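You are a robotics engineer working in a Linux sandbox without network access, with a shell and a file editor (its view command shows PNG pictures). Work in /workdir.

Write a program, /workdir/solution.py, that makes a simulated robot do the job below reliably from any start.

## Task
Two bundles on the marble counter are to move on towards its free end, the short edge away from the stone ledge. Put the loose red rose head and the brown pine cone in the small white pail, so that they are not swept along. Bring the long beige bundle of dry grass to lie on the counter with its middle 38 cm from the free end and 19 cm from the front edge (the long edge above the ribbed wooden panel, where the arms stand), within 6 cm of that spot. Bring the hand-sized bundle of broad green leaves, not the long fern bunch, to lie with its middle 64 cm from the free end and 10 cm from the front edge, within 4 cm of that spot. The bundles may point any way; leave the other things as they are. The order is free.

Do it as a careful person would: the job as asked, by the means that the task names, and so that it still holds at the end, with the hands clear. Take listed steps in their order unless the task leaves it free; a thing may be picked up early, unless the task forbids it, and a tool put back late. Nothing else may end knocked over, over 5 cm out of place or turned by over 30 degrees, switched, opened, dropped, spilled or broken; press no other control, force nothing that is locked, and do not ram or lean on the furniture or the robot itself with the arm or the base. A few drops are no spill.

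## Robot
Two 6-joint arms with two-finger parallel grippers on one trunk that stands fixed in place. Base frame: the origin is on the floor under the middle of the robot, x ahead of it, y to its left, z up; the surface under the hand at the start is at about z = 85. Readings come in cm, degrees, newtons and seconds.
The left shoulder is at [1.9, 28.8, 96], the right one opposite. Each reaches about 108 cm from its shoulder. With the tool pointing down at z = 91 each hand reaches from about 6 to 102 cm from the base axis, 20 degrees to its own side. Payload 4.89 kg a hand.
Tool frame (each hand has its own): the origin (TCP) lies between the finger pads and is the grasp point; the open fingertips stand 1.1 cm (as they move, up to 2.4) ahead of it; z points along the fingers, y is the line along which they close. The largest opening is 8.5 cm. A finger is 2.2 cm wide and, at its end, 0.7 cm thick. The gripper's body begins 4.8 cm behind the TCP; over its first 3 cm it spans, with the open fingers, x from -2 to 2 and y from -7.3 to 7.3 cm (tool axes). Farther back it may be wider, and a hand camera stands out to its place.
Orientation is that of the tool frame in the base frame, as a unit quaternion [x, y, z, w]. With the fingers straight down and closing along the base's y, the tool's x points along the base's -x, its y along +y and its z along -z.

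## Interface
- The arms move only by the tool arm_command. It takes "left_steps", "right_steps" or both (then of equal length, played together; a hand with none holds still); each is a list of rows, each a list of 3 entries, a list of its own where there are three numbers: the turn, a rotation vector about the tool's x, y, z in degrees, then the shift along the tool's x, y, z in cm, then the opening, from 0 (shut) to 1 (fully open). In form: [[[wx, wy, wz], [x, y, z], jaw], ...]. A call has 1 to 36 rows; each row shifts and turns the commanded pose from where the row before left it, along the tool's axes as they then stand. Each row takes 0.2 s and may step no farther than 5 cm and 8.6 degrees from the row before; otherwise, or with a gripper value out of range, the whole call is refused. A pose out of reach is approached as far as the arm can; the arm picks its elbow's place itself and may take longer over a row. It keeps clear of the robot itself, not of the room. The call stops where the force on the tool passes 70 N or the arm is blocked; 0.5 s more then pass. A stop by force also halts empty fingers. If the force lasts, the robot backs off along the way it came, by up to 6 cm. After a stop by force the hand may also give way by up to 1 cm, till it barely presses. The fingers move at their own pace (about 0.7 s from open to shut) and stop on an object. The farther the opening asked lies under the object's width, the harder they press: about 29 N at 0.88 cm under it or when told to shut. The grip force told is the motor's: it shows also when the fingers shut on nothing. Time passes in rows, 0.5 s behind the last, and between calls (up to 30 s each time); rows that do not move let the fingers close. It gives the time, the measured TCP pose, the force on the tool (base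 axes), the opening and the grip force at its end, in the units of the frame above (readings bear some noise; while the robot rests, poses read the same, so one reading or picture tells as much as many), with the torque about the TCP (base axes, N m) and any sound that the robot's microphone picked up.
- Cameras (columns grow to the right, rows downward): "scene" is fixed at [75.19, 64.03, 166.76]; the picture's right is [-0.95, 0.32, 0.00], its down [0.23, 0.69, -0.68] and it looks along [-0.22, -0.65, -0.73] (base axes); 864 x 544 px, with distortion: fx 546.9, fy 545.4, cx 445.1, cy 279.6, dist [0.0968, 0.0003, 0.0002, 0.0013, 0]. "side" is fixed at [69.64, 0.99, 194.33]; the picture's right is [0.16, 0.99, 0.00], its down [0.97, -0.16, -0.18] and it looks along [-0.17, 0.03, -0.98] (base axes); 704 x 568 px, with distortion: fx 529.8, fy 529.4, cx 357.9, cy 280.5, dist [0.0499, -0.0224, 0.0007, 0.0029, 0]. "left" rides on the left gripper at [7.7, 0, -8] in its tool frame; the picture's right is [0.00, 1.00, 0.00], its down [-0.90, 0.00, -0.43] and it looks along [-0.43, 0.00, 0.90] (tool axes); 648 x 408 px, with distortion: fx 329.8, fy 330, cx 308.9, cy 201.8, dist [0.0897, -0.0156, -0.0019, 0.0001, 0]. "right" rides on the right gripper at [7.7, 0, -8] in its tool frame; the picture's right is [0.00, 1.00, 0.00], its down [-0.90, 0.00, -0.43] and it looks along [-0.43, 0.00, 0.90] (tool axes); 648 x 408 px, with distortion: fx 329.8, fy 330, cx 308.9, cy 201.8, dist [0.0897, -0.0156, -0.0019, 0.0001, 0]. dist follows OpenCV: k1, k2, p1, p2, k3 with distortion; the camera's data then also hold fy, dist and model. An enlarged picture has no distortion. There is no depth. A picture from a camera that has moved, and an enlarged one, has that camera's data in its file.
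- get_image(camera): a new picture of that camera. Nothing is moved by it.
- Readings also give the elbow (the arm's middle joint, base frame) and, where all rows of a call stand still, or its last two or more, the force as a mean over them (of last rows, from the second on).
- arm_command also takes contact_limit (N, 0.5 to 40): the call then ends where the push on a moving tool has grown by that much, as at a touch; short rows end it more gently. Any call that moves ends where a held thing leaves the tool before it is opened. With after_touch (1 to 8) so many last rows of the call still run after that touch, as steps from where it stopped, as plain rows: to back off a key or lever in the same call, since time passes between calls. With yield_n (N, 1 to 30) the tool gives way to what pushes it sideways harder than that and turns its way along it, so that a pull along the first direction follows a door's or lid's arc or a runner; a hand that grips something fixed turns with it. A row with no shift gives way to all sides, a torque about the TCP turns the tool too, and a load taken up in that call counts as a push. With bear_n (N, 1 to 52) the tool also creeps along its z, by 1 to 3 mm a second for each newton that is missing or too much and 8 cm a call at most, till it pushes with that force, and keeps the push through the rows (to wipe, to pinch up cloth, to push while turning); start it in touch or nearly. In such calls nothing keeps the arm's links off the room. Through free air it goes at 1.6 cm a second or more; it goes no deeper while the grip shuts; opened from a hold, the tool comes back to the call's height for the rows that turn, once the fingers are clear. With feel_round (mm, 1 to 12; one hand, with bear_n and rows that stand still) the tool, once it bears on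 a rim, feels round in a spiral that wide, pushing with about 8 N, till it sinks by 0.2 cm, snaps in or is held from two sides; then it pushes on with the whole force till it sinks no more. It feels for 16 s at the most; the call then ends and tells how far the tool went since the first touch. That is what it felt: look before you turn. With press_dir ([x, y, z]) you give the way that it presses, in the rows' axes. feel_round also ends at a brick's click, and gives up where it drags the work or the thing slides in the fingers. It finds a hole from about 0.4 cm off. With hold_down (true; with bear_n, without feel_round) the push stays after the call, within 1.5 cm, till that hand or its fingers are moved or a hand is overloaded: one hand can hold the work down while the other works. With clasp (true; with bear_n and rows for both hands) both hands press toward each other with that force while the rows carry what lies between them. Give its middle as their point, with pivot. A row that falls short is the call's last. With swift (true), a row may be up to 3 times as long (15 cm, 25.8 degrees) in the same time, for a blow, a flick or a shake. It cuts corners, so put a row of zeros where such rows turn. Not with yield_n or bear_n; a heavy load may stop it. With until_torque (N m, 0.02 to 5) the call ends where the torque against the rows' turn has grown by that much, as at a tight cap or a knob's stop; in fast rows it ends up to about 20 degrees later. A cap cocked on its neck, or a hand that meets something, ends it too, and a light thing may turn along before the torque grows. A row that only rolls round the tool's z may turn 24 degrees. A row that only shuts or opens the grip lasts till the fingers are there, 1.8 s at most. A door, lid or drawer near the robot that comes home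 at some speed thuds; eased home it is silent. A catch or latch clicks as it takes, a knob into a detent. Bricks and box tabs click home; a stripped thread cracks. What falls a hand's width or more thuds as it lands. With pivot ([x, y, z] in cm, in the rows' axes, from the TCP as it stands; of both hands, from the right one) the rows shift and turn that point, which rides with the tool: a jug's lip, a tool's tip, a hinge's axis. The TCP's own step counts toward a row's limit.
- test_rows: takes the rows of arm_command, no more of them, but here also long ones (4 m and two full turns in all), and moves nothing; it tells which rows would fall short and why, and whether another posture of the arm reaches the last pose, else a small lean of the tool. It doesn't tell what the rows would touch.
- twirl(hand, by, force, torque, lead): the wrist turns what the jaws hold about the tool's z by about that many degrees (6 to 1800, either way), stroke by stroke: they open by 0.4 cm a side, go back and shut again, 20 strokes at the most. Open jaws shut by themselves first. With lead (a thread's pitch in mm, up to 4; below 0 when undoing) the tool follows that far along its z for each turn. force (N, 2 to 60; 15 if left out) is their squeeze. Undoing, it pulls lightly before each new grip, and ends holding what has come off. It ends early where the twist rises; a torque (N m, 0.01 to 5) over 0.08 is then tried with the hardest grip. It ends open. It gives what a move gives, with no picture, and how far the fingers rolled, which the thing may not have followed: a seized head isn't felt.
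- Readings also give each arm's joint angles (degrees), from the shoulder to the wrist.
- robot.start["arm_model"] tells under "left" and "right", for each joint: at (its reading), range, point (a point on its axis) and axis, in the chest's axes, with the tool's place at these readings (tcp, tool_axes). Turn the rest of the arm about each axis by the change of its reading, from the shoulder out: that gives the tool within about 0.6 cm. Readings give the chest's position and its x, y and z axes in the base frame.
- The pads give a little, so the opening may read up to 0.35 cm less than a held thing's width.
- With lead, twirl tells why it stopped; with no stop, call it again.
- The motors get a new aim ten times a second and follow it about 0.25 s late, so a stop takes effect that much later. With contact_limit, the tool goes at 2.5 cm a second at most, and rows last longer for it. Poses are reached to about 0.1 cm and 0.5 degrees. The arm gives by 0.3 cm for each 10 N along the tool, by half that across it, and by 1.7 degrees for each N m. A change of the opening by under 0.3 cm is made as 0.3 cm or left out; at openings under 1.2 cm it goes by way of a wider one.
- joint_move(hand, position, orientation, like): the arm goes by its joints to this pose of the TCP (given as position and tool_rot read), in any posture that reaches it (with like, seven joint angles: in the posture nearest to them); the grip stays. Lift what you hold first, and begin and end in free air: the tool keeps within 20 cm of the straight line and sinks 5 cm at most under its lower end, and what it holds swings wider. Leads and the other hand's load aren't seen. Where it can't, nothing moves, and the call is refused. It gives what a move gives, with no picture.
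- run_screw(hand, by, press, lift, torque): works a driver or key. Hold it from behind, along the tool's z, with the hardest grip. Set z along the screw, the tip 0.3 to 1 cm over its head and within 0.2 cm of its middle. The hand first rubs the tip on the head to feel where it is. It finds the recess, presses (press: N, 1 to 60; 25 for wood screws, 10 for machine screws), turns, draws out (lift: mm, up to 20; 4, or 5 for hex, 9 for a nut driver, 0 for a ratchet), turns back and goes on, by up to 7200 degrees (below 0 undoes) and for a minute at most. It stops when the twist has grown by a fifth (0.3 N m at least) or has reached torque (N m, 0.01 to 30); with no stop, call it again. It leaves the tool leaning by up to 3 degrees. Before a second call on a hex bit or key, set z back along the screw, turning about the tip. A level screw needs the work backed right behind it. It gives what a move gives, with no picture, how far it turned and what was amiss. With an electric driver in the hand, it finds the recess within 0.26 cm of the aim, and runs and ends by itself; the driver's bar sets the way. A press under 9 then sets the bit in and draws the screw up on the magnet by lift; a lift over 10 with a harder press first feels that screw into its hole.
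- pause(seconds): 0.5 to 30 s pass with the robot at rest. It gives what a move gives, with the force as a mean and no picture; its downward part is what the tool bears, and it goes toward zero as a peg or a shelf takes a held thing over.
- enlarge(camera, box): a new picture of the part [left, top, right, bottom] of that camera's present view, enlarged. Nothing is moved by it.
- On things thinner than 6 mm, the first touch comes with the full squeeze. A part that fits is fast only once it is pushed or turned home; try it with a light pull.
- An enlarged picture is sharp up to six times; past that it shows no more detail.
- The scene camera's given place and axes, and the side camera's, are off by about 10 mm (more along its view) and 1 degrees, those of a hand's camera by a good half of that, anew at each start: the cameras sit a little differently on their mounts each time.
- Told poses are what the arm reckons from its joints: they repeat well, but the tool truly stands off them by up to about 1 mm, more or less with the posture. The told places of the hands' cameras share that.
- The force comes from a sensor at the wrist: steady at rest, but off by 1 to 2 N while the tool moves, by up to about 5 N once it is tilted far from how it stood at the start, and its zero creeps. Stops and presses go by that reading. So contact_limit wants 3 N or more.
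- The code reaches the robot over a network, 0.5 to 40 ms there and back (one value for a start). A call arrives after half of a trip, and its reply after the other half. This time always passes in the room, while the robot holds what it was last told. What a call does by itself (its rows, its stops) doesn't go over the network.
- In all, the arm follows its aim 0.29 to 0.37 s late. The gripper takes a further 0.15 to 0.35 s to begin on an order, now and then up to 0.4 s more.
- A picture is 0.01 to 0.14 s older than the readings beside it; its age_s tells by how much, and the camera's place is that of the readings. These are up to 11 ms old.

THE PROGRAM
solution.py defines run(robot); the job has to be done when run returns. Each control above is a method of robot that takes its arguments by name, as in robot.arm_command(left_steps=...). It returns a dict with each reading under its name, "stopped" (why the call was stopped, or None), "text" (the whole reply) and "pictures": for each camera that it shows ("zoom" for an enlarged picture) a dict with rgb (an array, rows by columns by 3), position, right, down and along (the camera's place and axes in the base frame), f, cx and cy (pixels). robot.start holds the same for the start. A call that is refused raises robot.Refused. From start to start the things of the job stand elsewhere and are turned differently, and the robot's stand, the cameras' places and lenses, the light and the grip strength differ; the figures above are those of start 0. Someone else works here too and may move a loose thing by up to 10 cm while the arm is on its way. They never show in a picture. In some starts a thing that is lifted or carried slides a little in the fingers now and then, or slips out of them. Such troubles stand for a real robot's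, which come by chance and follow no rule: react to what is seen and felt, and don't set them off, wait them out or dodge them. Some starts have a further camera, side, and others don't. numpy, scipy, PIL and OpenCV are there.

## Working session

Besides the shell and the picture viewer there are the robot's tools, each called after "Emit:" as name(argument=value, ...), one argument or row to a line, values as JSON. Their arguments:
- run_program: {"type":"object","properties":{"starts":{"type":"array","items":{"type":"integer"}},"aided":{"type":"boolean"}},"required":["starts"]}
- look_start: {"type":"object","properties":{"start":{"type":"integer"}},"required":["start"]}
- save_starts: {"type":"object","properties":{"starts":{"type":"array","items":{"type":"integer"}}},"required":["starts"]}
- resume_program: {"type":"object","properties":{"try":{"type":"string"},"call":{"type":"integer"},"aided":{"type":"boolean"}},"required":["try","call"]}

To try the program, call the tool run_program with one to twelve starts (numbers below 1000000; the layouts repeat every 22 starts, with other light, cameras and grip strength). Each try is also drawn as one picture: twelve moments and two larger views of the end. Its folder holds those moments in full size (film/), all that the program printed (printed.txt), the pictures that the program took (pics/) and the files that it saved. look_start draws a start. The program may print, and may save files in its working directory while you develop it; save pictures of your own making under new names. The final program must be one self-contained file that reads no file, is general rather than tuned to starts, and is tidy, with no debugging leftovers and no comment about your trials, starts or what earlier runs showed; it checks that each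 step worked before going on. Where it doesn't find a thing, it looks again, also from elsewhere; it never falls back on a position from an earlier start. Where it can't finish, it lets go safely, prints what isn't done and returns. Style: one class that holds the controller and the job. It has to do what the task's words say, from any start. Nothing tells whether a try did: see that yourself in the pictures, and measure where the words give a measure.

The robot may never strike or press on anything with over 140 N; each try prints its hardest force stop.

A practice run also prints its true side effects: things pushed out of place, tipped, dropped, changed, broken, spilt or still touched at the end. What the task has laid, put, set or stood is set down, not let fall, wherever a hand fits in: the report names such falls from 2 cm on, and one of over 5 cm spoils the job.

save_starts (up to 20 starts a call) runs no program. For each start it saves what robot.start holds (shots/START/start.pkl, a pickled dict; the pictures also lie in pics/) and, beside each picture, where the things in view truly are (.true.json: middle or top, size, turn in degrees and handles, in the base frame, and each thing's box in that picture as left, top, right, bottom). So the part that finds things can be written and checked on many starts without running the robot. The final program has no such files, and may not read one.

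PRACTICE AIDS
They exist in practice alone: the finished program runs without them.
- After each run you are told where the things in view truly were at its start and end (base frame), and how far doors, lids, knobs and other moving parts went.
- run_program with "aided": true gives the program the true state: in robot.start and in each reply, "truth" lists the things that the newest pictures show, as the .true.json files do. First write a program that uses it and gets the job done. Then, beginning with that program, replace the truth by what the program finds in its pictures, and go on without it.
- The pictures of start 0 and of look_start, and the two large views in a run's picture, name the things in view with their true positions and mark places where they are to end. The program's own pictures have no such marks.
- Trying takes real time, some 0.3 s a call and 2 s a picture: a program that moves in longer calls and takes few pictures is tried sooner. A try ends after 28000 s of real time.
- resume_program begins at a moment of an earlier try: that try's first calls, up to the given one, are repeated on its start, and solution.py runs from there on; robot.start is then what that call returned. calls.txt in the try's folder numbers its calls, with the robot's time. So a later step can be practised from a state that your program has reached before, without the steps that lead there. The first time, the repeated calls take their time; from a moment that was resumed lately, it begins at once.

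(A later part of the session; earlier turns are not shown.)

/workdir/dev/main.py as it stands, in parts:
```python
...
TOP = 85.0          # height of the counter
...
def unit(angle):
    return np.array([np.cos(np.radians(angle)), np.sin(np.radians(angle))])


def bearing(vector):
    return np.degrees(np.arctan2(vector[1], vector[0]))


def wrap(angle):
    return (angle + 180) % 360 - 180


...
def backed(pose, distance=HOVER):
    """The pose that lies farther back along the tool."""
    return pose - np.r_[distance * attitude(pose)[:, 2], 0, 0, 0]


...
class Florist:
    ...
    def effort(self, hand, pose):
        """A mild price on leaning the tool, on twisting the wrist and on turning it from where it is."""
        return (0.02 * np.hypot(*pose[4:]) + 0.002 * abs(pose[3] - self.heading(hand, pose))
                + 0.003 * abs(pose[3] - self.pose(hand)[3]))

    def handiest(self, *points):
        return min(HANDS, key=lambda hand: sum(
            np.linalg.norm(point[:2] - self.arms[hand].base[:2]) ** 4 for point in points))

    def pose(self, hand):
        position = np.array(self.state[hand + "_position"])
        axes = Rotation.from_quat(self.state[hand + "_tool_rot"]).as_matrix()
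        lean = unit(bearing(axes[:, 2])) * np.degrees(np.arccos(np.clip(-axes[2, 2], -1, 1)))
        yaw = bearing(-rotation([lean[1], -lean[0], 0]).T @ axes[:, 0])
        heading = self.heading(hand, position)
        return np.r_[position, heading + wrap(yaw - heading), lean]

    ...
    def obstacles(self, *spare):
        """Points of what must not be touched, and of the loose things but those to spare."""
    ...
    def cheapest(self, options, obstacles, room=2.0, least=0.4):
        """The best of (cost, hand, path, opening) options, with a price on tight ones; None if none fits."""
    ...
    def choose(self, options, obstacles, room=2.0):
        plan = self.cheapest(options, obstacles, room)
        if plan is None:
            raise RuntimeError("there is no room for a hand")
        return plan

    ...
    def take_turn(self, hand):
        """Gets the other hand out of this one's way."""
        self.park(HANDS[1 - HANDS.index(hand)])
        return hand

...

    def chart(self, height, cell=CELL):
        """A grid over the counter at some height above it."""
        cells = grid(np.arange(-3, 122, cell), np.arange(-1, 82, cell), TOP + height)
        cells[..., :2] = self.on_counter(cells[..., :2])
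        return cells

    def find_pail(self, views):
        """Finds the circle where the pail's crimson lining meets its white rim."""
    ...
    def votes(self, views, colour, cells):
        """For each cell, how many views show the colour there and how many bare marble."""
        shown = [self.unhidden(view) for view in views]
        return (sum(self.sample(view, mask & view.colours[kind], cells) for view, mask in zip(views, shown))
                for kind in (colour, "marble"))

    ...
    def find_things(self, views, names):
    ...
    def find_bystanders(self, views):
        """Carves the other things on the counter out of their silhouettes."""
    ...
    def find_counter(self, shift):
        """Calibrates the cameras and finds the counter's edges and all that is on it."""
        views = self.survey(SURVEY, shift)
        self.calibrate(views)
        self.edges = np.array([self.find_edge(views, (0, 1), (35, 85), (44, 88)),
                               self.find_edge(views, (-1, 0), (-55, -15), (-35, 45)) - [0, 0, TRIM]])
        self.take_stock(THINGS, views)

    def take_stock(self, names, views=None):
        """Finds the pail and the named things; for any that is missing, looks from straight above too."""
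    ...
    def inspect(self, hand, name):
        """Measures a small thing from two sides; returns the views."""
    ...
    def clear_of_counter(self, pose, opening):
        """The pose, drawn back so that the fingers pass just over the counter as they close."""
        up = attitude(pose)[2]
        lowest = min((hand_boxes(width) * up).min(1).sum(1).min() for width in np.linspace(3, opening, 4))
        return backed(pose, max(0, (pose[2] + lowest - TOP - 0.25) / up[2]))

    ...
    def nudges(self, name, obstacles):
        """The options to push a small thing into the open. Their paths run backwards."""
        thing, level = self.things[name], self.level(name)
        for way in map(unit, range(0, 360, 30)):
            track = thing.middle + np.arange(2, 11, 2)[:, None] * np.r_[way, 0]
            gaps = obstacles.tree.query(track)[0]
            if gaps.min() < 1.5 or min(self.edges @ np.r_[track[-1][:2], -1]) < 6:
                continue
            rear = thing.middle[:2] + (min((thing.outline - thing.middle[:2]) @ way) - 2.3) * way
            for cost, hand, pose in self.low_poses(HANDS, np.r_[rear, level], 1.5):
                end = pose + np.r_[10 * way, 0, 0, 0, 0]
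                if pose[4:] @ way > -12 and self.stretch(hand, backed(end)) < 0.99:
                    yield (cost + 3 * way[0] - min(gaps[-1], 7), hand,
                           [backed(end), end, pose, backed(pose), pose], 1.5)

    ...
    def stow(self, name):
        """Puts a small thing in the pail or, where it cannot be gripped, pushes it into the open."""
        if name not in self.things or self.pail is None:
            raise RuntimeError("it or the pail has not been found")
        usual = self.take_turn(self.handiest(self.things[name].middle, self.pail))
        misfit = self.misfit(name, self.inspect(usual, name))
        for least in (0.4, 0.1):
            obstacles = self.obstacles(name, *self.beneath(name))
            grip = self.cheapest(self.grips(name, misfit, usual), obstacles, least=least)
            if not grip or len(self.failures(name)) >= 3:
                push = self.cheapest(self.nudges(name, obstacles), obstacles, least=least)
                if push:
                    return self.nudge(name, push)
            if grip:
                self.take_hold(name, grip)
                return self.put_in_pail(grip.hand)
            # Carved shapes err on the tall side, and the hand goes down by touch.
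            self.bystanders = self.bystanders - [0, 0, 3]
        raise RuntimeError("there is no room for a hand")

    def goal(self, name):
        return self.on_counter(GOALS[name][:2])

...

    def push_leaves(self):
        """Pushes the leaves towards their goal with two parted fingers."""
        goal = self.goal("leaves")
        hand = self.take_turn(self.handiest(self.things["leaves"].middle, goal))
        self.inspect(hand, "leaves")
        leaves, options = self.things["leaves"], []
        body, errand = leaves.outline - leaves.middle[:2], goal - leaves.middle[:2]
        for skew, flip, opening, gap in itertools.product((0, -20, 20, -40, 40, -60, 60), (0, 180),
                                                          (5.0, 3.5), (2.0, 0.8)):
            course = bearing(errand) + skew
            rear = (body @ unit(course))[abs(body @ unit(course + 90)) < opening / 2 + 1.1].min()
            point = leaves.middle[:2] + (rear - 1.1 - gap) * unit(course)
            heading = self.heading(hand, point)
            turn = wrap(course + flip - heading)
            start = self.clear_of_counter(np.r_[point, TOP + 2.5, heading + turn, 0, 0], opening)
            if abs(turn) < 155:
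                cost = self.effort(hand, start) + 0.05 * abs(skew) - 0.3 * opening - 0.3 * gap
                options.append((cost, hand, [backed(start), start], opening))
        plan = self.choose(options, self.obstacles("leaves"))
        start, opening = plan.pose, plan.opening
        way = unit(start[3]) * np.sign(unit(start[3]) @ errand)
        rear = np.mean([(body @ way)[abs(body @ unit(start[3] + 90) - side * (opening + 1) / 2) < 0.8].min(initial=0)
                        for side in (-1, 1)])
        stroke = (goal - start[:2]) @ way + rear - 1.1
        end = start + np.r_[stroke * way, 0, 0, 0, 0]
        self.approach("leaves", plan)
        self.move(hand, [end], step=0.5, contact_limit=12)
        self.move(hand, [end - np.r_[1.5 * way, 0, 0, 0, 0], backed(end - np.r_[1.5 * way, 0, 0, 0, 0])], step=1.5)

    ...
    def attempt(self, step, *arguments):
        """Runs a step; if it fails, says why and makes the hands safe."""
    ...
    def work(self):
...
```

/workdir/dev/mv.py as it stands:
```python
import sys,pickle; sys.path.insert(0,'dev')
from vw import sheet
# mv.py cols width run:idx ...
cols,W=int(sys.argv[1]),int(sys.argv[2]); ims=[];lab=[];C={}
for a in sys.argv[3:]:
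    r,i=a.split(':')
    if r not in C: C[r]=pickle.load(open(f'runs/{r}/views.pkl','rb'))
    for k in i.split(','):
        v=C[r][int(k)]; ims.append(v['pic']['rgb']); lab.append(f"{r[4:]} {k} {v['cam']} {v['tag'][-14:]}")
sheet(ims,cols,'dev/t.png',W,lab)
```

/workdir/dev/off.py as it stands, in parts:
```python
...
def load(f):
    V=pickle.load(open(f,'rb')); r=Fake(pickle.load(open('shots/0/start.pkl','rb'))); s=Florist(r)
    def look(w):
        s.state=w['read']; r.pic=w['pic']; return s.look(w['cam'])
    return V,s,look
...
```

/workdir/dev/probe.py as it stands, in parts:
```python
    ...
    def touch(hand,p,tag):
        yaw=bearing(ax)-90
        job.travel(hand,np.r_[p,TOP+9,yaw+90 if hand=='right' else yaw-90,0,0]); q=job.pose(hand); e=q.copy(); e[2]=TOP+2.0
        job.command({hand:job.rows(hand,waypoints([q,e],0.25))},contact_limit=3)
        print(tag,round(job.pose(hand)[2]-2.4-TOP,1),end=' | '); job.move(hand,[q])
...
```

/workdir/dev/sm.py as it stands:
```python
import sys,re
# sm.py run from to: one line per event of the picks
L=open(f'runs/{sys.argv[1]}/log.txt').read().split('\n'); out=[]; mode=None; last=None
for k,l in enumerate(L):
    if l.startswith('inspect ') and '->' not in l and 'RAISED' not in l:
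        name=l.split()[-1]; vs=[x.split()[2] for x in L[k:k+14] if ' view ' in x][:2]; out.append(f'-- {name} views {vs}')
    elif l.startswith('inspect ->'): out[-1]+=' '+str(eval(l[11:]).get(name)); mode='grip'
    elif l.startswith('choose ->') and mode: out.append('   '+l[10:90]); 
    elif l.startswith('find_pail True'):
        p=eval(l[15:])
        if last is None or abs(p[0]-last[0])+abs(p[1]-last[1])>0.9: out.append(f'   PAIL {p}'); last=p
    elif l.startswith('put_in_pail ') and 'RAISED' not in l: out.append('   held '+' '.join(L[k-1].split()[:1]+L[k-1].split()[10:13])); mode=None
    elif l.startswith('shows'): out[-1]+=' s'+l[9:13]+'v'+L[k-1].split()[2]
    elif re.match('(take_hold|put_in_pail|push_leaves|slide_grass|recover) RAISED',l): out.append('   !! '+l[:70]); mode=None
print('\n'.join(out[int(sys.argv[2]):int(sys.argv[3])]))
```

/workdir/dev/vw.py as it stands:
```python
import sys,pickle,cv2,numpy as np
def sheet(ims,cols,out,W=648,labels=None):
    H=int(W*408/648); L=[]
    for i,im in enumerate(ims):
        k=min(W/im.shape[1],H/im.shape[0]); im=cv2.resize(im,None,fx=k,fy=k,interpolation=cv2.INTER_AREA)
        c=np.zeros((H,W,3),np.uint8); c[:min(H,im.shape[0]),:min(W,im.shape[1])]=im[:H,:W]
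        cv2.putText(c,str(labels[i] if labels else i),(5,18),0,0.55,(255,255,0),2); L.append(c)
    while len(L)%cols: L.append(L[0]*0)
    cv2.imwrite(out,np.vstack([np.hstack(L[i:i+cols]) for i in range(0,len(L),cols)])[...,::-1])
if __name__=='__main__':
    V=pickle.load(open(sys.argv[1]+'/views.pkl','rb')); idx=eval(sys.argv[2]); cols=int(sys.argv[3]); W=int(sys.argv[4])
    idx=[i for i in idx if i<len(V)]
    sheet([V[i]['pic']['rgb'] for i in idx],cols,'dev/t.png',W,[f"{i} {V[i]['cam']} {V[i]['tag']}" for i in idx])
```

```bash
cd /workdir && python dev/sm.py 020_start1 0 30; grep -n "^nudge" -A12 runs/020_start1/log.txt | cut -c1-150 | head -30; python dev/sm.py 021_start11 0 12
```

```text
   PAIL [93.9, -16.2, 100.0]
-- cone views ['10', '11'] ([86.3, -12.5, 86.4], 83, 31)
   right [93.9, -16.2, 100.0, 8.0, 17.8, 2.5] 4.8 gap 1.3 cpu 0.3
   left [85.3, -17.0, 88.0, -8.6, 42.0, 0.0] 1.5 gap 0.5 cpu 11.2 s1.0v12
   right [89.5, -17.8, 111.2, -142.0, 13.9, 1.9] 8.5 gap 7.3 cpu 0.0
-- cone views ['24', '25']
   right [86.2, -8.0, 111.1, -123.8, 13.4, 3.9] 8.5 gap 7.3 cpu 0.0
   right [81.7, -2.5, 110.5, -133.8, 9.6, 2.8] 8.5 gap 7.9 cpu 0.0 ([89.2, -3.9, 86.4], 64, 31)
   right [93.9, -16.2, 100.0, 8.0, 17.8, 2.5] 4.8 gap 1.3 cpu 0.3
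   right [93.9, -16.2, 100.0, 8.0, 17.8, 2.5] 4.8 gap 1.3 cpu 0.3
   right [88.8, -3.9, 88.3, -113.8, 16.0, 0.0] 8.5 gap 0.3 cpu 2.8 s0.96v26 s1.0v27
   held #65 ask1.47 w3.67 g38.4
-- rose views ['30', '31'] ([37.5, -1.3, 86.5], -156, 13)
   right [93.9, -16.0, 100.0, 8.1, 17.8, 2.5] 4.8 gap 1.3 cpu 0.3
   right [37.5, -1.3, 87.6, 97.2, 0.0, 0.0] 8.5 gap 10.0 cpu 1.6 s0.97v32 s1.0v33
   held #119 ask3.70 w3.59 g1.4 s0.87v46
-- leaves views ['57', '58'] ([45.1, -22.8, 87.3], -158, 140)
   right [37.7, -27.1, 87.6, 30.0, 0.0, 0.0] 5.0 gap 2.8 cpu 0.0 s0.95v59
-- leaves views ['70', '71']
   right [55.9, -14.8, 110.7, -37.7, 0.0, 0.0] 8.5 gap 9.3 cpu 0.0
   right [50.5, -20.6, 110.7, -47.7, 0.0, 0.0] 8.5 gap 4.8 cpu 0.0 ([53.2, -18.0, 87.2], -142, 142)
   !! push_leaves RAISED there is no room for a hand
-- leaves views ['82', '83'] ([53.2, -18.0, 87.2], -143, 140)
   !! push_leaves RAISED there is no room for a hand
-- leaves views ['94', '95'] ([53.2, -18.0, 87.4], -142, 140)
   !! push_leaves RAISED there is no room for a hand
-- leaves views ['106', '107'] ([53.2, -18.0, 87.1], -142, 143)
   !! push_leaves RAISED there is no room for a hand
-- leaves views ['118', '119'] ([53.2, -18.0, 87.3], -142, 140)
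   !! push_leaves RAISED there is no room for a hand
36:nudge cone
37-approach cone
38-  #21 t210 r n12 [39.9, -34.9, 120.0, -0.3, 0.0, 0.3] ask8.50 w8.53 g0.0 F[0.8, 0.3, 0.0] J6 -10.8 
39-  #22 t212 l n1 [40.0, 45.0, 120.0, -0.1, -0.1, -0.1] ask1.50 w1.49 g0.1 F[-0.3, 0.0, 0.4] J6 -28.3 
40-  #23 t217 l n18 [80.9, -16.7, 93.1, -8.5, 42.1, 0.1] ask1.50 w1.49 g0.0 F[0.9, 0.3, 0.6] J6 19.6 
41-  #24 view 12 left
42-shows -> 1.0
43-  #25 t221 l n14 [85.3, -17.1, 87.8, -8.5, 42.2, 0.0] ask1.50 w1.49 g0.0 F[0.7, 0.7, 1.3] J6 18.3 
44-  #26 t229 l n36 [80.4, -7.1, 93.3, -8.5, 41.8, 0.3] ask1.50 w1.49 g0.1 F[1.4, 0.7, 0.5] J6 14.7 
45-in_pail cone
46-  #27 t234 l n16 [40.0, 45.1, 119.9, -0.2, -0.1, -0.1] ask1.50 w1.49 g0.0 F[0.0, -0.2, 0.2] J6 -28.6 
47-  #28 t236 l n1 [40.0, 45.1, 119.9, -0.2, -0.1, -0.1] ask8.50 w8.48 g0.0 F[0.0, 0.0, -0.1] J6 -28.6 
48-choose -> right [89.5, -17.8, 111.2, -142.0, 13.9, 1.9] 8.5 gap 7.3 cpu 0.0
   PAIL [87.5, -25.7, 100.0]
-- cone views ['10', '11'] ([66.3, -15.3, 88.2], 95, 32)
   right [87.5, -25.7, 99.5, -37.9, 0.0, 0.0] 4.8 gap 1.3 cpu 0.2
   right [66.3, -15.3, 89.5, -77.8, -29.7, -29.7] 8.5 gap 3.4 cpu 1.5 s0.90v12 s0.99v13
   held #35 ask1.15 w3.35 g30.7
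-- rose views ['16', '17'] ([54.2, -14.8, 87.0], 77, 12)
   right [87.7, -25.4, 99.5, -117.8, 2.0, 0.1] 4.8 gap 1.2 cpu 0.2
   right [54.2, -14.7, 87.8, -114.6, -0.0, -7.0] 8.5 gap 2.0 cpu 1.4 s0.96v18 s1.0v19
   held #89 ask3.70 w3.6 g1.5 s0.82v32
-- leaves views ['43', '44'] ([49.8, -27.5, 87.2], -158, 138)
   !! push_leaves RAISED there is no room for a hand
-- leaves views ['55', '56'] ([49.8, -27.5, 87.2], -158, 139)
```

```bash
cd /workdir && cat > dev/c5.py <<'EOF'
import sys; sys.path.insert(0,'dev')
from off import *
ims=[]
for run in sys.argv[1:]:
    V,s,look=load(f'runs/{run}/views.pkl'); s.mount,s.edges=pickle.load(open(f'runs/{run}/cal.pkl','rb'))
    idx=[i for i,w in enumerate(V) if w['tag']=='push_leaves/inspect']
    i=idx[-2]; views=[look(w) for w in V[i-10:i]]; close=[look(w) for w in V[i:i+2]]
    s.find_pail(views); s.find_things(views,['grass','leaves']); row=[]
    print(run,i,[w['tag'] for w in V[i-10:i+2]])
    for vs in (views,views+close):
        s.find_bystanders(vs); O=s.obstacles(); im=np.zeros((85*5,130*5,3),np.uint8)
        for p in O.points[np.argsort(O.points[:,2])]:
            c=cv2.applyColorMap(np.uint8([[(p[2]-85)*11]]),cv2.COLORMAP_JET)[0,0].tolist(); x,y=int((p[1]+62)*5),int((p[0]-27)*5); cv2.rectangle(im,(x-2,y-2),(x+2,y+2),c,-1)
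        row.append(im)
    ims.append(np.hstack(row))
cv2.imwrite('dev/t.png',np.vstack(ims))
EOF
python dev/c5.py 020_start1 021_start11
```

```text
020_start1 142 ['take_stock', 'take_stock', 'take_stock', 'take_stock', 'take_stock', 'take_stock', 'take_stock', 'take_stock', 'take_stock', 'take_stock', 'push_leaves/inspect', 'push_leaves/inspect']
021_start11 127 ['take_stock', 'take_stock', 'take_stock', 'take_stock', 'take_stock', 'take_stock', 'take_stock', 'take_stock', 'take_stock', 'take_stock', 'push_leaves/inspect', 'push_leaves/inspect']
```

View /workdir/dev/t.png

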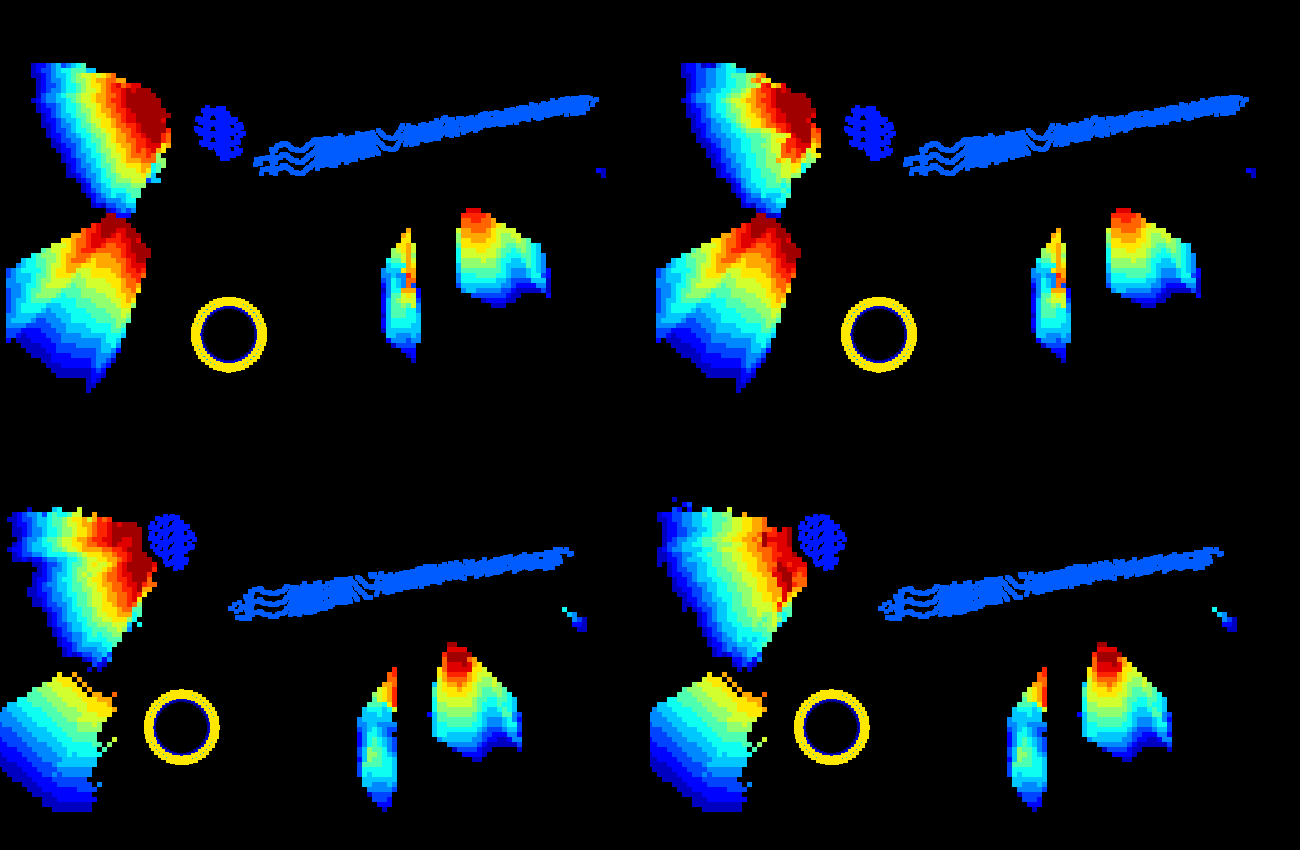

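```bash
cd /workdir && grep -n "def find_bystanders" -A16 dev/main_v016.py; cat dev/c4.py; python - <<'EOF'
import json,glob
for f in ['shots/0/pics/000_side.true.json']+glob.glob('shots/0/*.true.json')+glob.glob('shots/0/pics/*scene.true.json'):
    try: d=json.load(open(f))
    except Exception as e: continue
    for t in (d if isinstance(d,list) else d.get('things',d)): print({k:v for k,v in t.items() if k in('name','centre','size','top','turn')})
    break
EOF
ls shots/0 shots/0/pics 2>/dev/null
```

```text
557:    def find_bystanders(self, views):
558-        """Carves the other things on the counter out of their silhouettes."""
559-        layers = np.array([self.chart(height, 1.0, 122) for height in np.arange(1.5, 24, 1.5)])
560-        coloured, bare = self.votes(views, "bystander", np.vstack(layers))
561-        solid = ((coloured > 1.5) & (bare < 0.6)).reshape(layers.shape[:3])
562-        solid = np.logical_and.accumulate(ndimage.binary_closing(np.pad(solid, 1), iterations=1)[1:-1, 1:-1, 1:-1])
563-        points = layers[solid & ~ndimage.binary_erosion(solid)]
564-        for thing in self.things.values():
565-            points = points[cKDTree(thing.outline).query(points[:, :2])[0] > 2]
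566-        self.bystanders = points
567-
568-    def survey(self, stations, shift=0):
569-        for hand in HANDS:
570-            if self.pose(hand)[2] < TOP + 33 or self.jaw[hand] < OPEN:
571-                self.park(hand)
572-        views = []
573-        for station in stations:
import sys; sys.path.insert(0,'dev')
from off import *
V,s,look=load('runs/017_start20/views.pkl'); s.mount,s.edges=pickle.load(open('runs/017_start20/cal.pkl','rb'))
ov=[look(w) for w in V[111:121]]; s.find_pail(ov); s.find_things(ov,['rose','grass','leaves']); s.overview=ov
it=iter([look(V[121]),look(V[122])]); s.look_at=lambda *a: next(it); vs=s.inspect('left','rose')
def ch(options,O,room=2):
    R=[]
    for cost,hand,path,op in options:
        pose=path[-1]; boxes=hand_boxes(op); loc=(O.points-pose[:3])@attitude(pose); near=np.linalg.norm(loc,axis=1)<30
        d=np.linalg.norm(np.maximum(abs(loc[near][:,None]-boxes.mean(1))-np.ptp(boxes,axis=1)/2,0),axis=-1)
        i,j=np.unravel_index(d.argmin(),d.shape); lk=O.tree.query(s.links(hand,pose))[0].min()-6
        R.append((round(min(d.min(),lk),2),-(d.min(1)<0.4).sum(),round(lk,1),hand,np.round(pose,1).tolist(),op,j,np.round(O.points[near][i],1).tolist()))
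    for r in sorted(R,key=lambda r:(-r[0],-r[1]))[:8]: print(*r)
s.bystanders=s.bystanders-[0,0,3]; s.choose=ch; s.plan_grip('rose',s.misfit('rose',vs),'left')
{'name': 'rose head', 'centre': [39.9, -5.7, 86.7], 'size': [3.9, 4.0, 3.5]}
{'name': 'dye pail', 'centre': [81.3, -0.6, 92.5], 'size': [13.2, 12.9, 15.0]}
{'name': 'pine cone', 'centre': [74.0, -16.8, 87.8], 'size': [4.4, 4.4, 5.6]}
{'name': 'dry grass bundle', 'centre': [62.0, 3.0, 87.7], 'size': [13.3, 71.8, 5.5]}
{'name': 'marble counter', 'top': [49.0, 10.0, 85.0], 'size': [40.0, 24.0]}
{'name': 'bundle of washed leaves', 'centre': [45.4, -22.7, 86.7], 'size': [11.7, 8.8, 3.5]}
shots/0:
pics
start.pkl

shots/0/pics:
000_left.json
000_left.png
000_left.true.json
000_right.json
000_right.png
000_right.true.json
000_scene.json
000_scene.png
000_scene.true.json
000_side.json
000_side.png
000_side.true.json
```

```bash
cd /workdir && cat > dev/c6.py <<'EOF'
import sys; sys.path.insert(0,'dev')
from off import *
def carve(s,views,mode):
    layers = np.array([s.chart(height, 1.0) for height in np.arange(1.5, 24, 1.5)])
    coloured, bare = s.votes(views, "bystander", np.vstack(layers))
    solid = ((coloured > 1.5) & (bare < 0.6)).reshape(layers.shape[:3])
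    solid = ndimage.binary_closing(np.pad(solid, 1))[1:-1, 1:-1, 1:-1]
    if mode==0: solid=np.logical_and.accumulate(solid)
    elif mode==1:
        for below, layer in zip(solid, solid[1:]): layer &= ndimage.maximum_filter(below, 3)
    else:
        for k,(below, layer) in enumerate(zip(solid, solid[1:])): layer &= ndimage.maximum_filter(below, 3 if k<mode else 1)
    points = layers[solid & ~ndimage.binary_erosion(solid)]
    for thing in s.things.values(): points = points[cKDTree(thing.outline).query(points[:, :2])[0] > 2]
    s.bystanders=points
if __name__=='__main__':
  ims=[]
  for a in sys.argv[1:]:
    run,i=a.split(':'); i=int(i)
    V,s,look=load(f'runs/{run}/views.pkl'); s.mount,s.edges=pickle.load(open(f'runs/{run}/cal.pkl','rb'))
    views=[look(w) for w in V[i-10:i]]; close=[look(w) for w in V[i:i+2]]
    s.find_pail(views); s.find_things(views,['grass','leaves']); row=[]
    for mode in (0,1,3):
        carve(s,views+close,mode); O=s.obstacles(); im=np.zeros((85*4,130*4,3),np.uint8)
        for p in O.points[np.argsort(O.points[:,2])]:
            c=cv2.applyColorMap(np.uint8([[(p[2]-85)*11]]),cv2.COLORMAP_JET)[0,0].tolist(); x,y=int((p[1]+62)*4),int((p[0]-27)*4); cv2.rectangle(im,(x-2,y-2),(x+2,y+2),c,-1)
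        row.append(im)
    ims.append(np.hstack(row))
  cv2.imwrite('dev/t2.png',np.vstack(ims))
EOF
python dev/c6.py 020_start1:24 017_start20:121 021_start11:127; python dev/mv.py 3 520 020_start1:24,25 017_start20:121,122 021_start11:127,128
```

```text
(no output)
```

View /workdir/dev/t2.png

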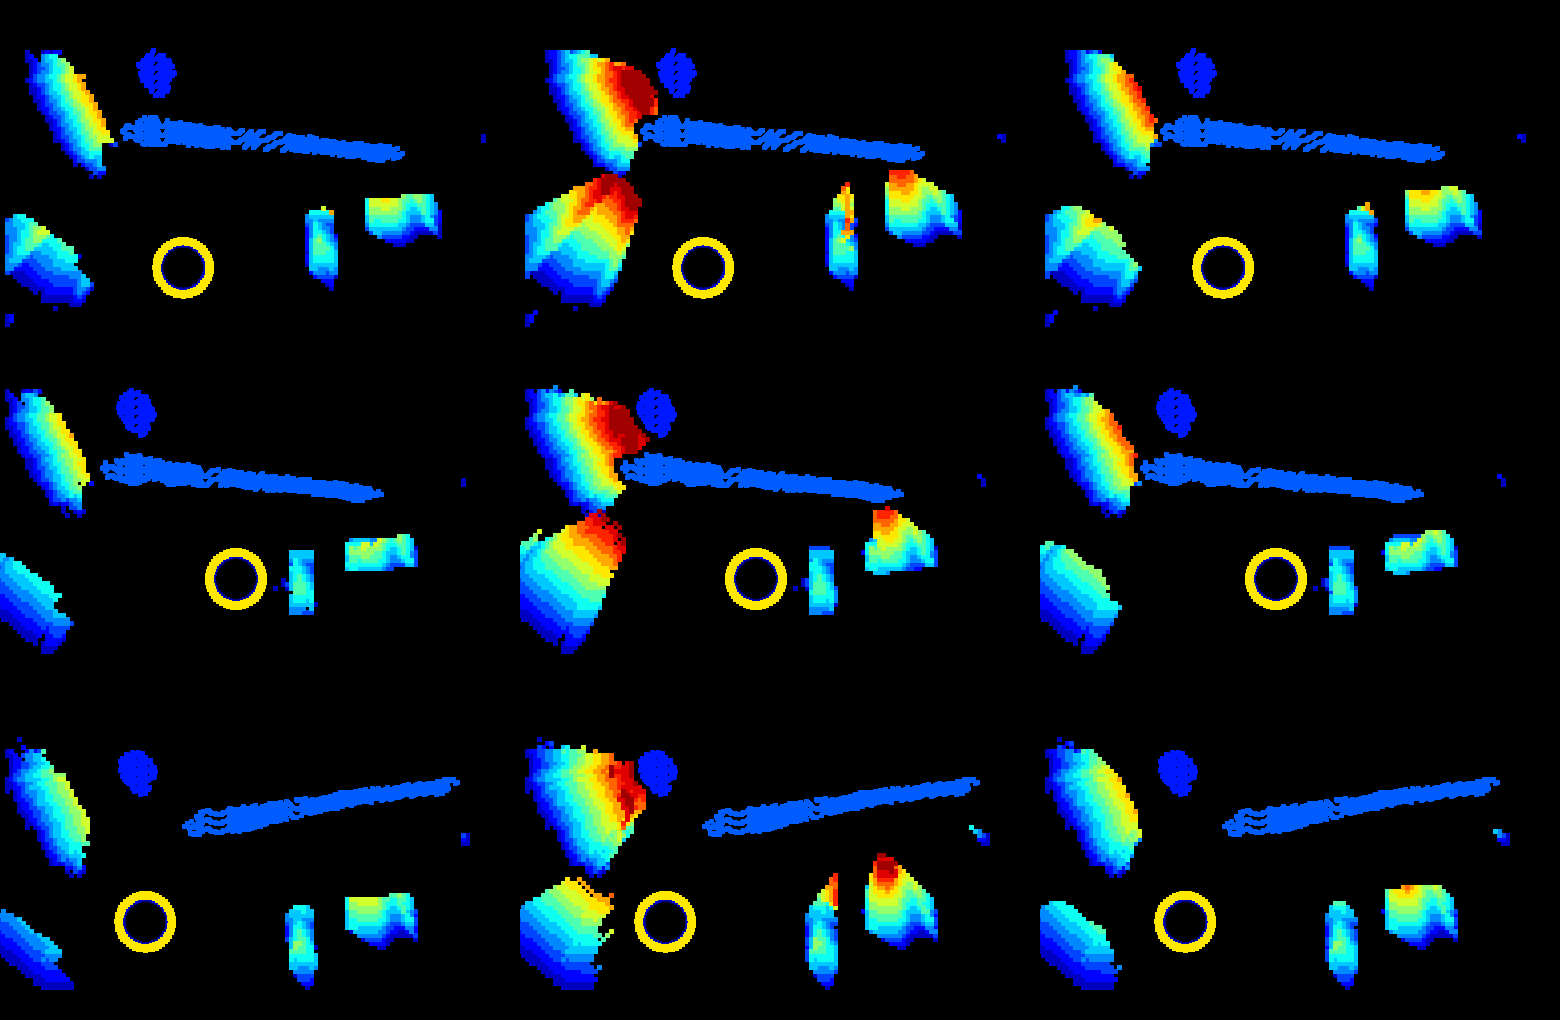

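View /workdir/dev/t.png

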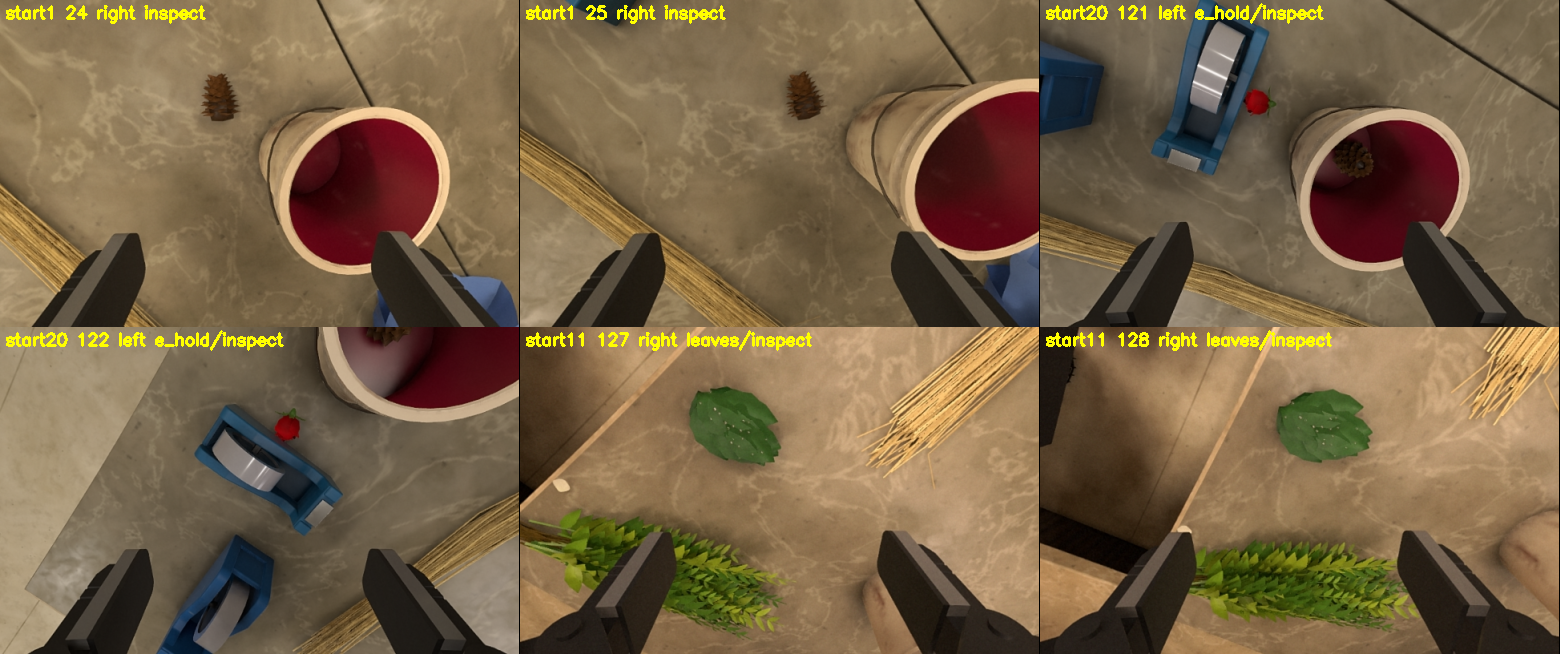

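```bash
cd /workdir && python - <<'EOF'
s=open('dev/main.py').read()
a='''        for below, layer in zip(solid, solid[1:]):
            layer &= ndimage.maximum_filter(below, 3)
'''
assert a in s
s=s.replace(a,'''        solid[0] |= solid[1]
        solid = np.logical_and.accumulate(solid)
''')
s=s.replace('"""Carves the other things on the counter out of their silhouettes."""','"""Carves the other things on the counter out of their silhouettes, as upright columns."""')
open('dev/main.py','w').write(s)
EOF
cat > dev/lmap.py <<'EOF'
import sys; sys.path.insert(0,'dev')
from off import *
from multiprocessing import Pool
import copy
class Stop(Exception): pass
S={}
def setup(run):
    V,s,look=load(f'runs/{run}/views.pkl'); s.mount,s.edges=pickle.load(open(f'runs/{run}/cal.pkl','rb'))
    i=[i for i,w in enumerate(V) if w['tag']=='push_leaves/inspect'][0]
    views=[look(w) for w in V[i-10:i]]; close=[look(w) for w in V[i:i+2]]
    s.find_pail(views); s.find_things(views,['grass','leaves']); s.find_bystanders(views+close)
    s.inspect=lambda *a:None; s.take_turn=lambda h:h; s.L0=s.things['leaves']; s.B0=s.bystanders
    def ap(name,plan,**k): s.plan=plan; raise Stop
    s.approach=ap; return s
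def one(a):
    run,dx,dy=a
    if run not in S: S[run]=setup(run)
    s=S[run]; L=copy.deepcopy(s.L0); L.outline=L.outline+[dx,dy]; L.middle=L.middle+[dx,dy,0]; s.things['leaves']=L; s.bystanders=s.B0
    O=s.obstacles('leaves')
    if np.hypot(dx,dy)>10.5: return '   '
    if cKDTree(O.points[O.points[:,2]<TOP+2,:2]).query(L.outline)[0].min()<0.6: return '  #'
    try: s.push_leaves()
    except Stop:
        p=s.plan; sk=abs(wrap(2*(p.pose[3]-bearing(s.goal('leaves')-L.middle[:2]))))/2
        return f"{sk:2.0f}"+('L' if np.hypot(*p.pose[4:])>5 else '.')
    except RuntimeError: return '  !'
if __name__=='__main__':
  for run in sys.argv[1:]:
    d=np.arange(-10,11,2)
    with Pool() as P: R=P.map(one,[(run,x,y) for x in d for y in d])
    print(run)
    for x,row in zip(d,np.reshape(R,(len(d),-1))): print(f'{x:4d}',' '.join(row))
EOF
python dev/lmap.py 020_start1 021_start11 016_start121 016_start126
```

```text
020_start1
 -10                  0.  0.  0.                
  -8          0.  0.  0.  0.  0.  0.  0.        
  -6      0.  0.  0.  0.  0.  0.  0.  0.  0.    
  -4     20.  0.  0.  0.  0.  0.  0.  0.  0.    
  -2 60. 40.  0.  0.  0.  0.  0.  0.  0.  0.  0.
   0 60. 60. 40.  0.  0.  0.  0.  0.  0.  0.  0.
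   2   ! 60. 60. 40.  0.  0.  0.  0.  0.  0.  0.
   4       ! 60. 60.  0.  0.  0.  0.  0.  0.    
   6       !   ! 60. 60.  0.  0.  0.  0.  0.    
   8           !   ! 60. 20.  0.  0.  0.        
  10                 60.  0.  0.                
021_start11
 -10                  0.  0.  0.                
  -8          0.  0.  0.  0.  0.  0.  0.        
  -6      0.  0.  0.  0.  0.  0.  0.  0.  0.    
  -4     20.  0.  0.  0.  0.  0.  0.  0.  0.    
  -2 60. 40. 40.  0.  0.  0.  0.  0.  0.  0.  0.
   0 60. 60. 40.  0.  0.  0.  0.  0.  0.  0.  0.
   2   ! 60. 60. 40.  0.  0.  0.  0.  0.  0.  0.
   4       ! 60. 60.  0.  0.  0.  0.  0.  0.    
   6       !   ! 60. 60.  0.  0.  0.  0.  0.    
   8           !   ! 60. 20.  0.  0.  0.        
  10                 60.  0.  0.                
016_start121
 -10                  0.  0.  0.                
  -8          0.  0.  0.  0.  0.  0.  0.        
  -6      0.  0.  0.  0.  0.  0.  0.  0.  0.    
  -4     20.  0.  0.  0.  0.  0.  0.  0.  0.    
  -2 60. 40. 40.  0.  0.  0.  0.  0.  0.  0.  0.
   0 60. 60. 40.  0.  0.  0.  0.  0.  0.  0.  0.
   2   ! 60. 60. 40.  0.  0.  0.  0.  0.  0.  0.
   4       ! 60. 60.  0.  0.  0.  0.  0.  0.    
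   6       !   ! 60. 60.  0.  0.  0.  0.  0.    
   8           !   ! 60. 20.  0.  0.  0.        
  10                 60.  0.  0.                
016_start126
 -10                  0.  0.  0.                
  -8          0.  0.  0.  0.  0.  0.  0.        
  -6     20.  0.  0.  0.  0.  0.  0.  0.  0.    
  -4     40.  0.  0.  0.  0.  0.  0.  0.  0.    
  -2 60. 60. 40.  0.  0.  0.  0.  0.  0.  0.  0.
   0 60. 60. 60.  0.  0.  0.  0.  0.  0.  0.  0.
   2   !   ! 60. 60.  0.  0.  0.  0.  0.  0.  0.
   4       !   ! 60. 20.  0.  0.  0.  0.  0.    
   6       !   !   ! 60. 20.  0.  0.  0.  0.    
   8           ! 60. 60.  0.  0.  0.   #        
  10                 60. 20.  0.                
```

```bash
cd /workdir && python - <<'EOF'
s=open('dev/main.py').read()
def rep(a,b,n=1):
    global s
    assert s.count(a)==n,(a,s.count(a))
    s=s.replace(a,b)
rep('''    def chart(self, height''','''    def margin(self, point):
        """How far a place lies from the nearer of the two edges."""
        return min(self.edges @ np.r_[point[:2], -1])

    def chart(self, height''')
rep("min(self.edges @ np.r_[track[-1][:2], -1]) < 6","self.margin(track[-1]) < 6")
i=s.index("    def push_leaves(self):"); j=s.index("        start, opening = plan.pose, plan.opening")
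s=s[:i]+'''    def pushes(self, hand):
        """The options to set two parted fingers behind the leaves, as nearly in line with the goal as may be."""
        leaves = self.things["leaves"]
        body, errand = leaves.outline - leaves.middle[:2], self.goal("leaves") - leaves.middle[:2]
        for skew, flip, opening, gap, lean in itertools.product(
                range(-60, 61, 20), (0, 180), (5.0, 3.5), (2.0, 0.8), (0, 25)):
            course = bearing(errand) + skew
            way = unit(course)
            rear = (body @ way)[abs(body @ unit(course + 90)) < opening / 2 + 1.1].min()
            point = leaves.middle[:2] + (rear - 1.1 - gap) * way
            heading = self.heading(hand, point)
            turn = wrap(course + flip - heading)
            start = self.clear_of_counter(np.r_[point, TOP + 2.5, heading + turn, -lean * way], opening)
            if abs(turn) < 155 and self.margin(leaves.middle[:2] + (errand @ way) * way) > 6:
                cost = self.effort(hand, start) + 0.05 * abs(skew) + 0.03 * lean - 0.3 * opening - 0.3 * gap
                yield cost, hand, [backed(start), start], opening

    def push_leaves(self):
        """Pushes the leaves towards their goal."""
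        goal = self.goal("leaves")
        hand = self.take_turn(self.handiest(self.things["leaves"].middle, goal))
        self.inspect(hand, "leaves")
        leaves = self.things["leaves"]
        body, errand = leaves.outline - leaves.middle[:2], goal - leaves.middle[:2]
        plan = self.choose(self.pushes(hand), self.obstacles("leaves"))
'''+s[j:]
open('dev/main.py','w').write(s)
EOF
python dev/lmap.py 020_start1 016_start126; grep -n "def push_leaves" -A22 dev/main.py
```

```text
020_start1
 -10                  0.  0.  0.                
  -8          0.  0.  0.  0.  0.  0.  0.        
  -6      0.  0.  0.  0.  0.  0.  0.  0.  0.    
  -4      0L  0.  0.  0.  0.  0.  0.  0.  0.    
  -2 60. 40.  0.  0.  0.  0.  0.  0.  0.  0.  0.
   0 60. 60.  0L  0.  0.  0.  0.  0.  0.  0.  0.
   2   ! 60.  0L  0L  0.  0.  0.  0.  0.  0.  0.
   4       !  0L  0L  0L  0.  0.  0.  0.  0.    
   6       !   !  0L  0L  0.  0.  0.  0.  0.    
   8           !  0L  0L  0L  0.  0.  0.        
  10                  0L  0.  0.                
016_start126
 -10                  0.  0.  0.                
  -8          0.  0.  0.  0.  0.  0.  0.        
  -6     20.  0.  0.  0.  0.  0.  0.  0.  0.    
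  -4      0L  0.  0.  0.  0.  0.  0.  0.  0.    
  -2 60. 60.  0L  0.  0.  0.  0.  0.  0.  0.  0.
   0 60. 60.  0L  0.  0.  0.  0.  0.  0.  0.  0.
   2   !   !  0L  0L  0.  0.  0.  0.  0.  0.  0.
   4       ! 60L  0L  0L  0.  0.  0.  0.  0.    
   6       !   !  0L  0L  0L  0.  0.  0.  0.    
   8           ! 60.  0L  0.  0.  0.   #        
  10                  0L  0L  0.                
896:    def push_leaves(self):
897-        """Pushes the leaves towards their goal."""
898-        goal = self.goal("leaves")
899-        hand = self.take_turn(self.handiest(self.things["leaves"].middle, goal))
900-        self.inspect(hand, "leaves")
901-        leaves = self.things["leaves"]
902-        body, errand = leaves.outline - leaves.middle[:2], goal - leaves.middle[:2]
903-        plan = self.choose(self.pushes(hand), self.obstacles("leaves"))
904-        start, opening = plan.pose, plan.opening
905-        way = unit(start[3]) * np.sign(unit(start[3]) @ errand)
906-        rear = np.mean([(body @ way)[abs(body @ unit(start[3] + 90) - side * (opening + 1) / 2) < 0.8].min(initial=0)
907-                        for side in (-1, 1)])
908-        stroke = (goal - start[:2]) @ way + rear - 1.1
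909-        end = start + np.r_[stroke * way, 0, 0, 0, 0]
910-        self.approach("leaves", plan)
911-        self.move(hand, [end], step=0.5, contact_limit=12)
912-        self.move(hand, [end - np.r_[1.5 * way, 0, 0, 0, 0], backed(end - np.r_[1.5 * way, 0, 0, 0, 0])], step=1.5)
913-
914-    # ---- The job ----
915-
916-    def recover(self):
917-        """Sets down what a hand still holds, lets go and draws back."""
918-        for hand in HANDS:
```

```bash
cd /workdir && python - <<'EOF'
s=open('dev/main.py').read()
def rep(a,b,n=1):
    global s
    assert s.count(a)==n,(a,s.count(a))
    s=s.replace(a,b)
rep('''            # Carved shapes err on the tall side, and the hand goes down by touch.
            self.bystanders = self.bystanders - [0, 0, 3]
''','''            self.trim_bystanders(name, 2)
''')
rep('''        plan = self.choose(self.pushes(hand), self.obstacles("leaves"))
''','''        plan = self.cheapest(self.pushes(hand), self.obstacles("leaves"))
        if not plan:
            self.trim_bystanders("leaves", 5)
            plan = self.choose(self.pushes(hand), self.obstacles("leaves"))
''')
rep('''    def survey(self''','''    def trim_bystanders(self, name, reach):
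        """Carved shapes err on the large side: this lets a hand go down by touch where they leave no room."""
        gaps = cKDTree(self.things[name].outline).query(self.bystanders[:, :2])[0]
        self.bystanders = self.bystanders[gaps > reach] - [0, 0, 3]

    def survey(self''')
open('dev/main.py','w').write(s)
EOF
python dev/lmap.py 016_start126
cat > dev/bench2.py <<'EOF'

def HOOK(job,L):
    rng=np.random.default_rng(int(abs(L.start['left_position'][0])*1000+abs(L.start['left_position'][1])*37))
    job.find_counter(0); goal=job.goal; a=rng.uniform(-85,-40); d=rng.uniform(6,10)*unit(a)
    target=job.things['leaves'].middle[:2]+d
    job.goal=lambda n: target if n=='leaves' else goal(n)
    job.attempt(job.push_leaves); job.goal=goal
    job.take_stock(['leaves','grass']); print('moved by',np.round(d,1),'now',L.truth['bundle of washed leaves']['centre'],'seen',job.things['leaves'].middle.round(1) if 'leaves' in job.things else None)
    job.work()
EOF
cat dev/main.py dev/tail.py dev/bench2.py > solution.py
```

```text
016_start126
 -10                  0.  0.  0.                
  -8          0.  0.  0.  0.  0.  0.  0.        
  -6     20.  0.  0.  0.  0.  0.  0.  0.  0.    
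  -4      0L  0.  0.  0.  0.  0.  0.  0.  0.    
  -2 60. 60.  0L  0.  0.  0.  0.  0.  0.  0.  0.
   0 60. 60.  0L  0.  0.  0.  0.  0.  0.  0.  0.
   2  0L  0L  0L  0L  0.  0.  0.  0.  0.  0.  0.
   4      0L 60L  0L  0L  0.  0.  0.  0.  0.    
   6      0L  0L  0L  0L  0L  0.  0.  0.  0.    
   8          0L 60.  0L  0.  0.  0.   #        
  10                  0L  0L  0.                
```

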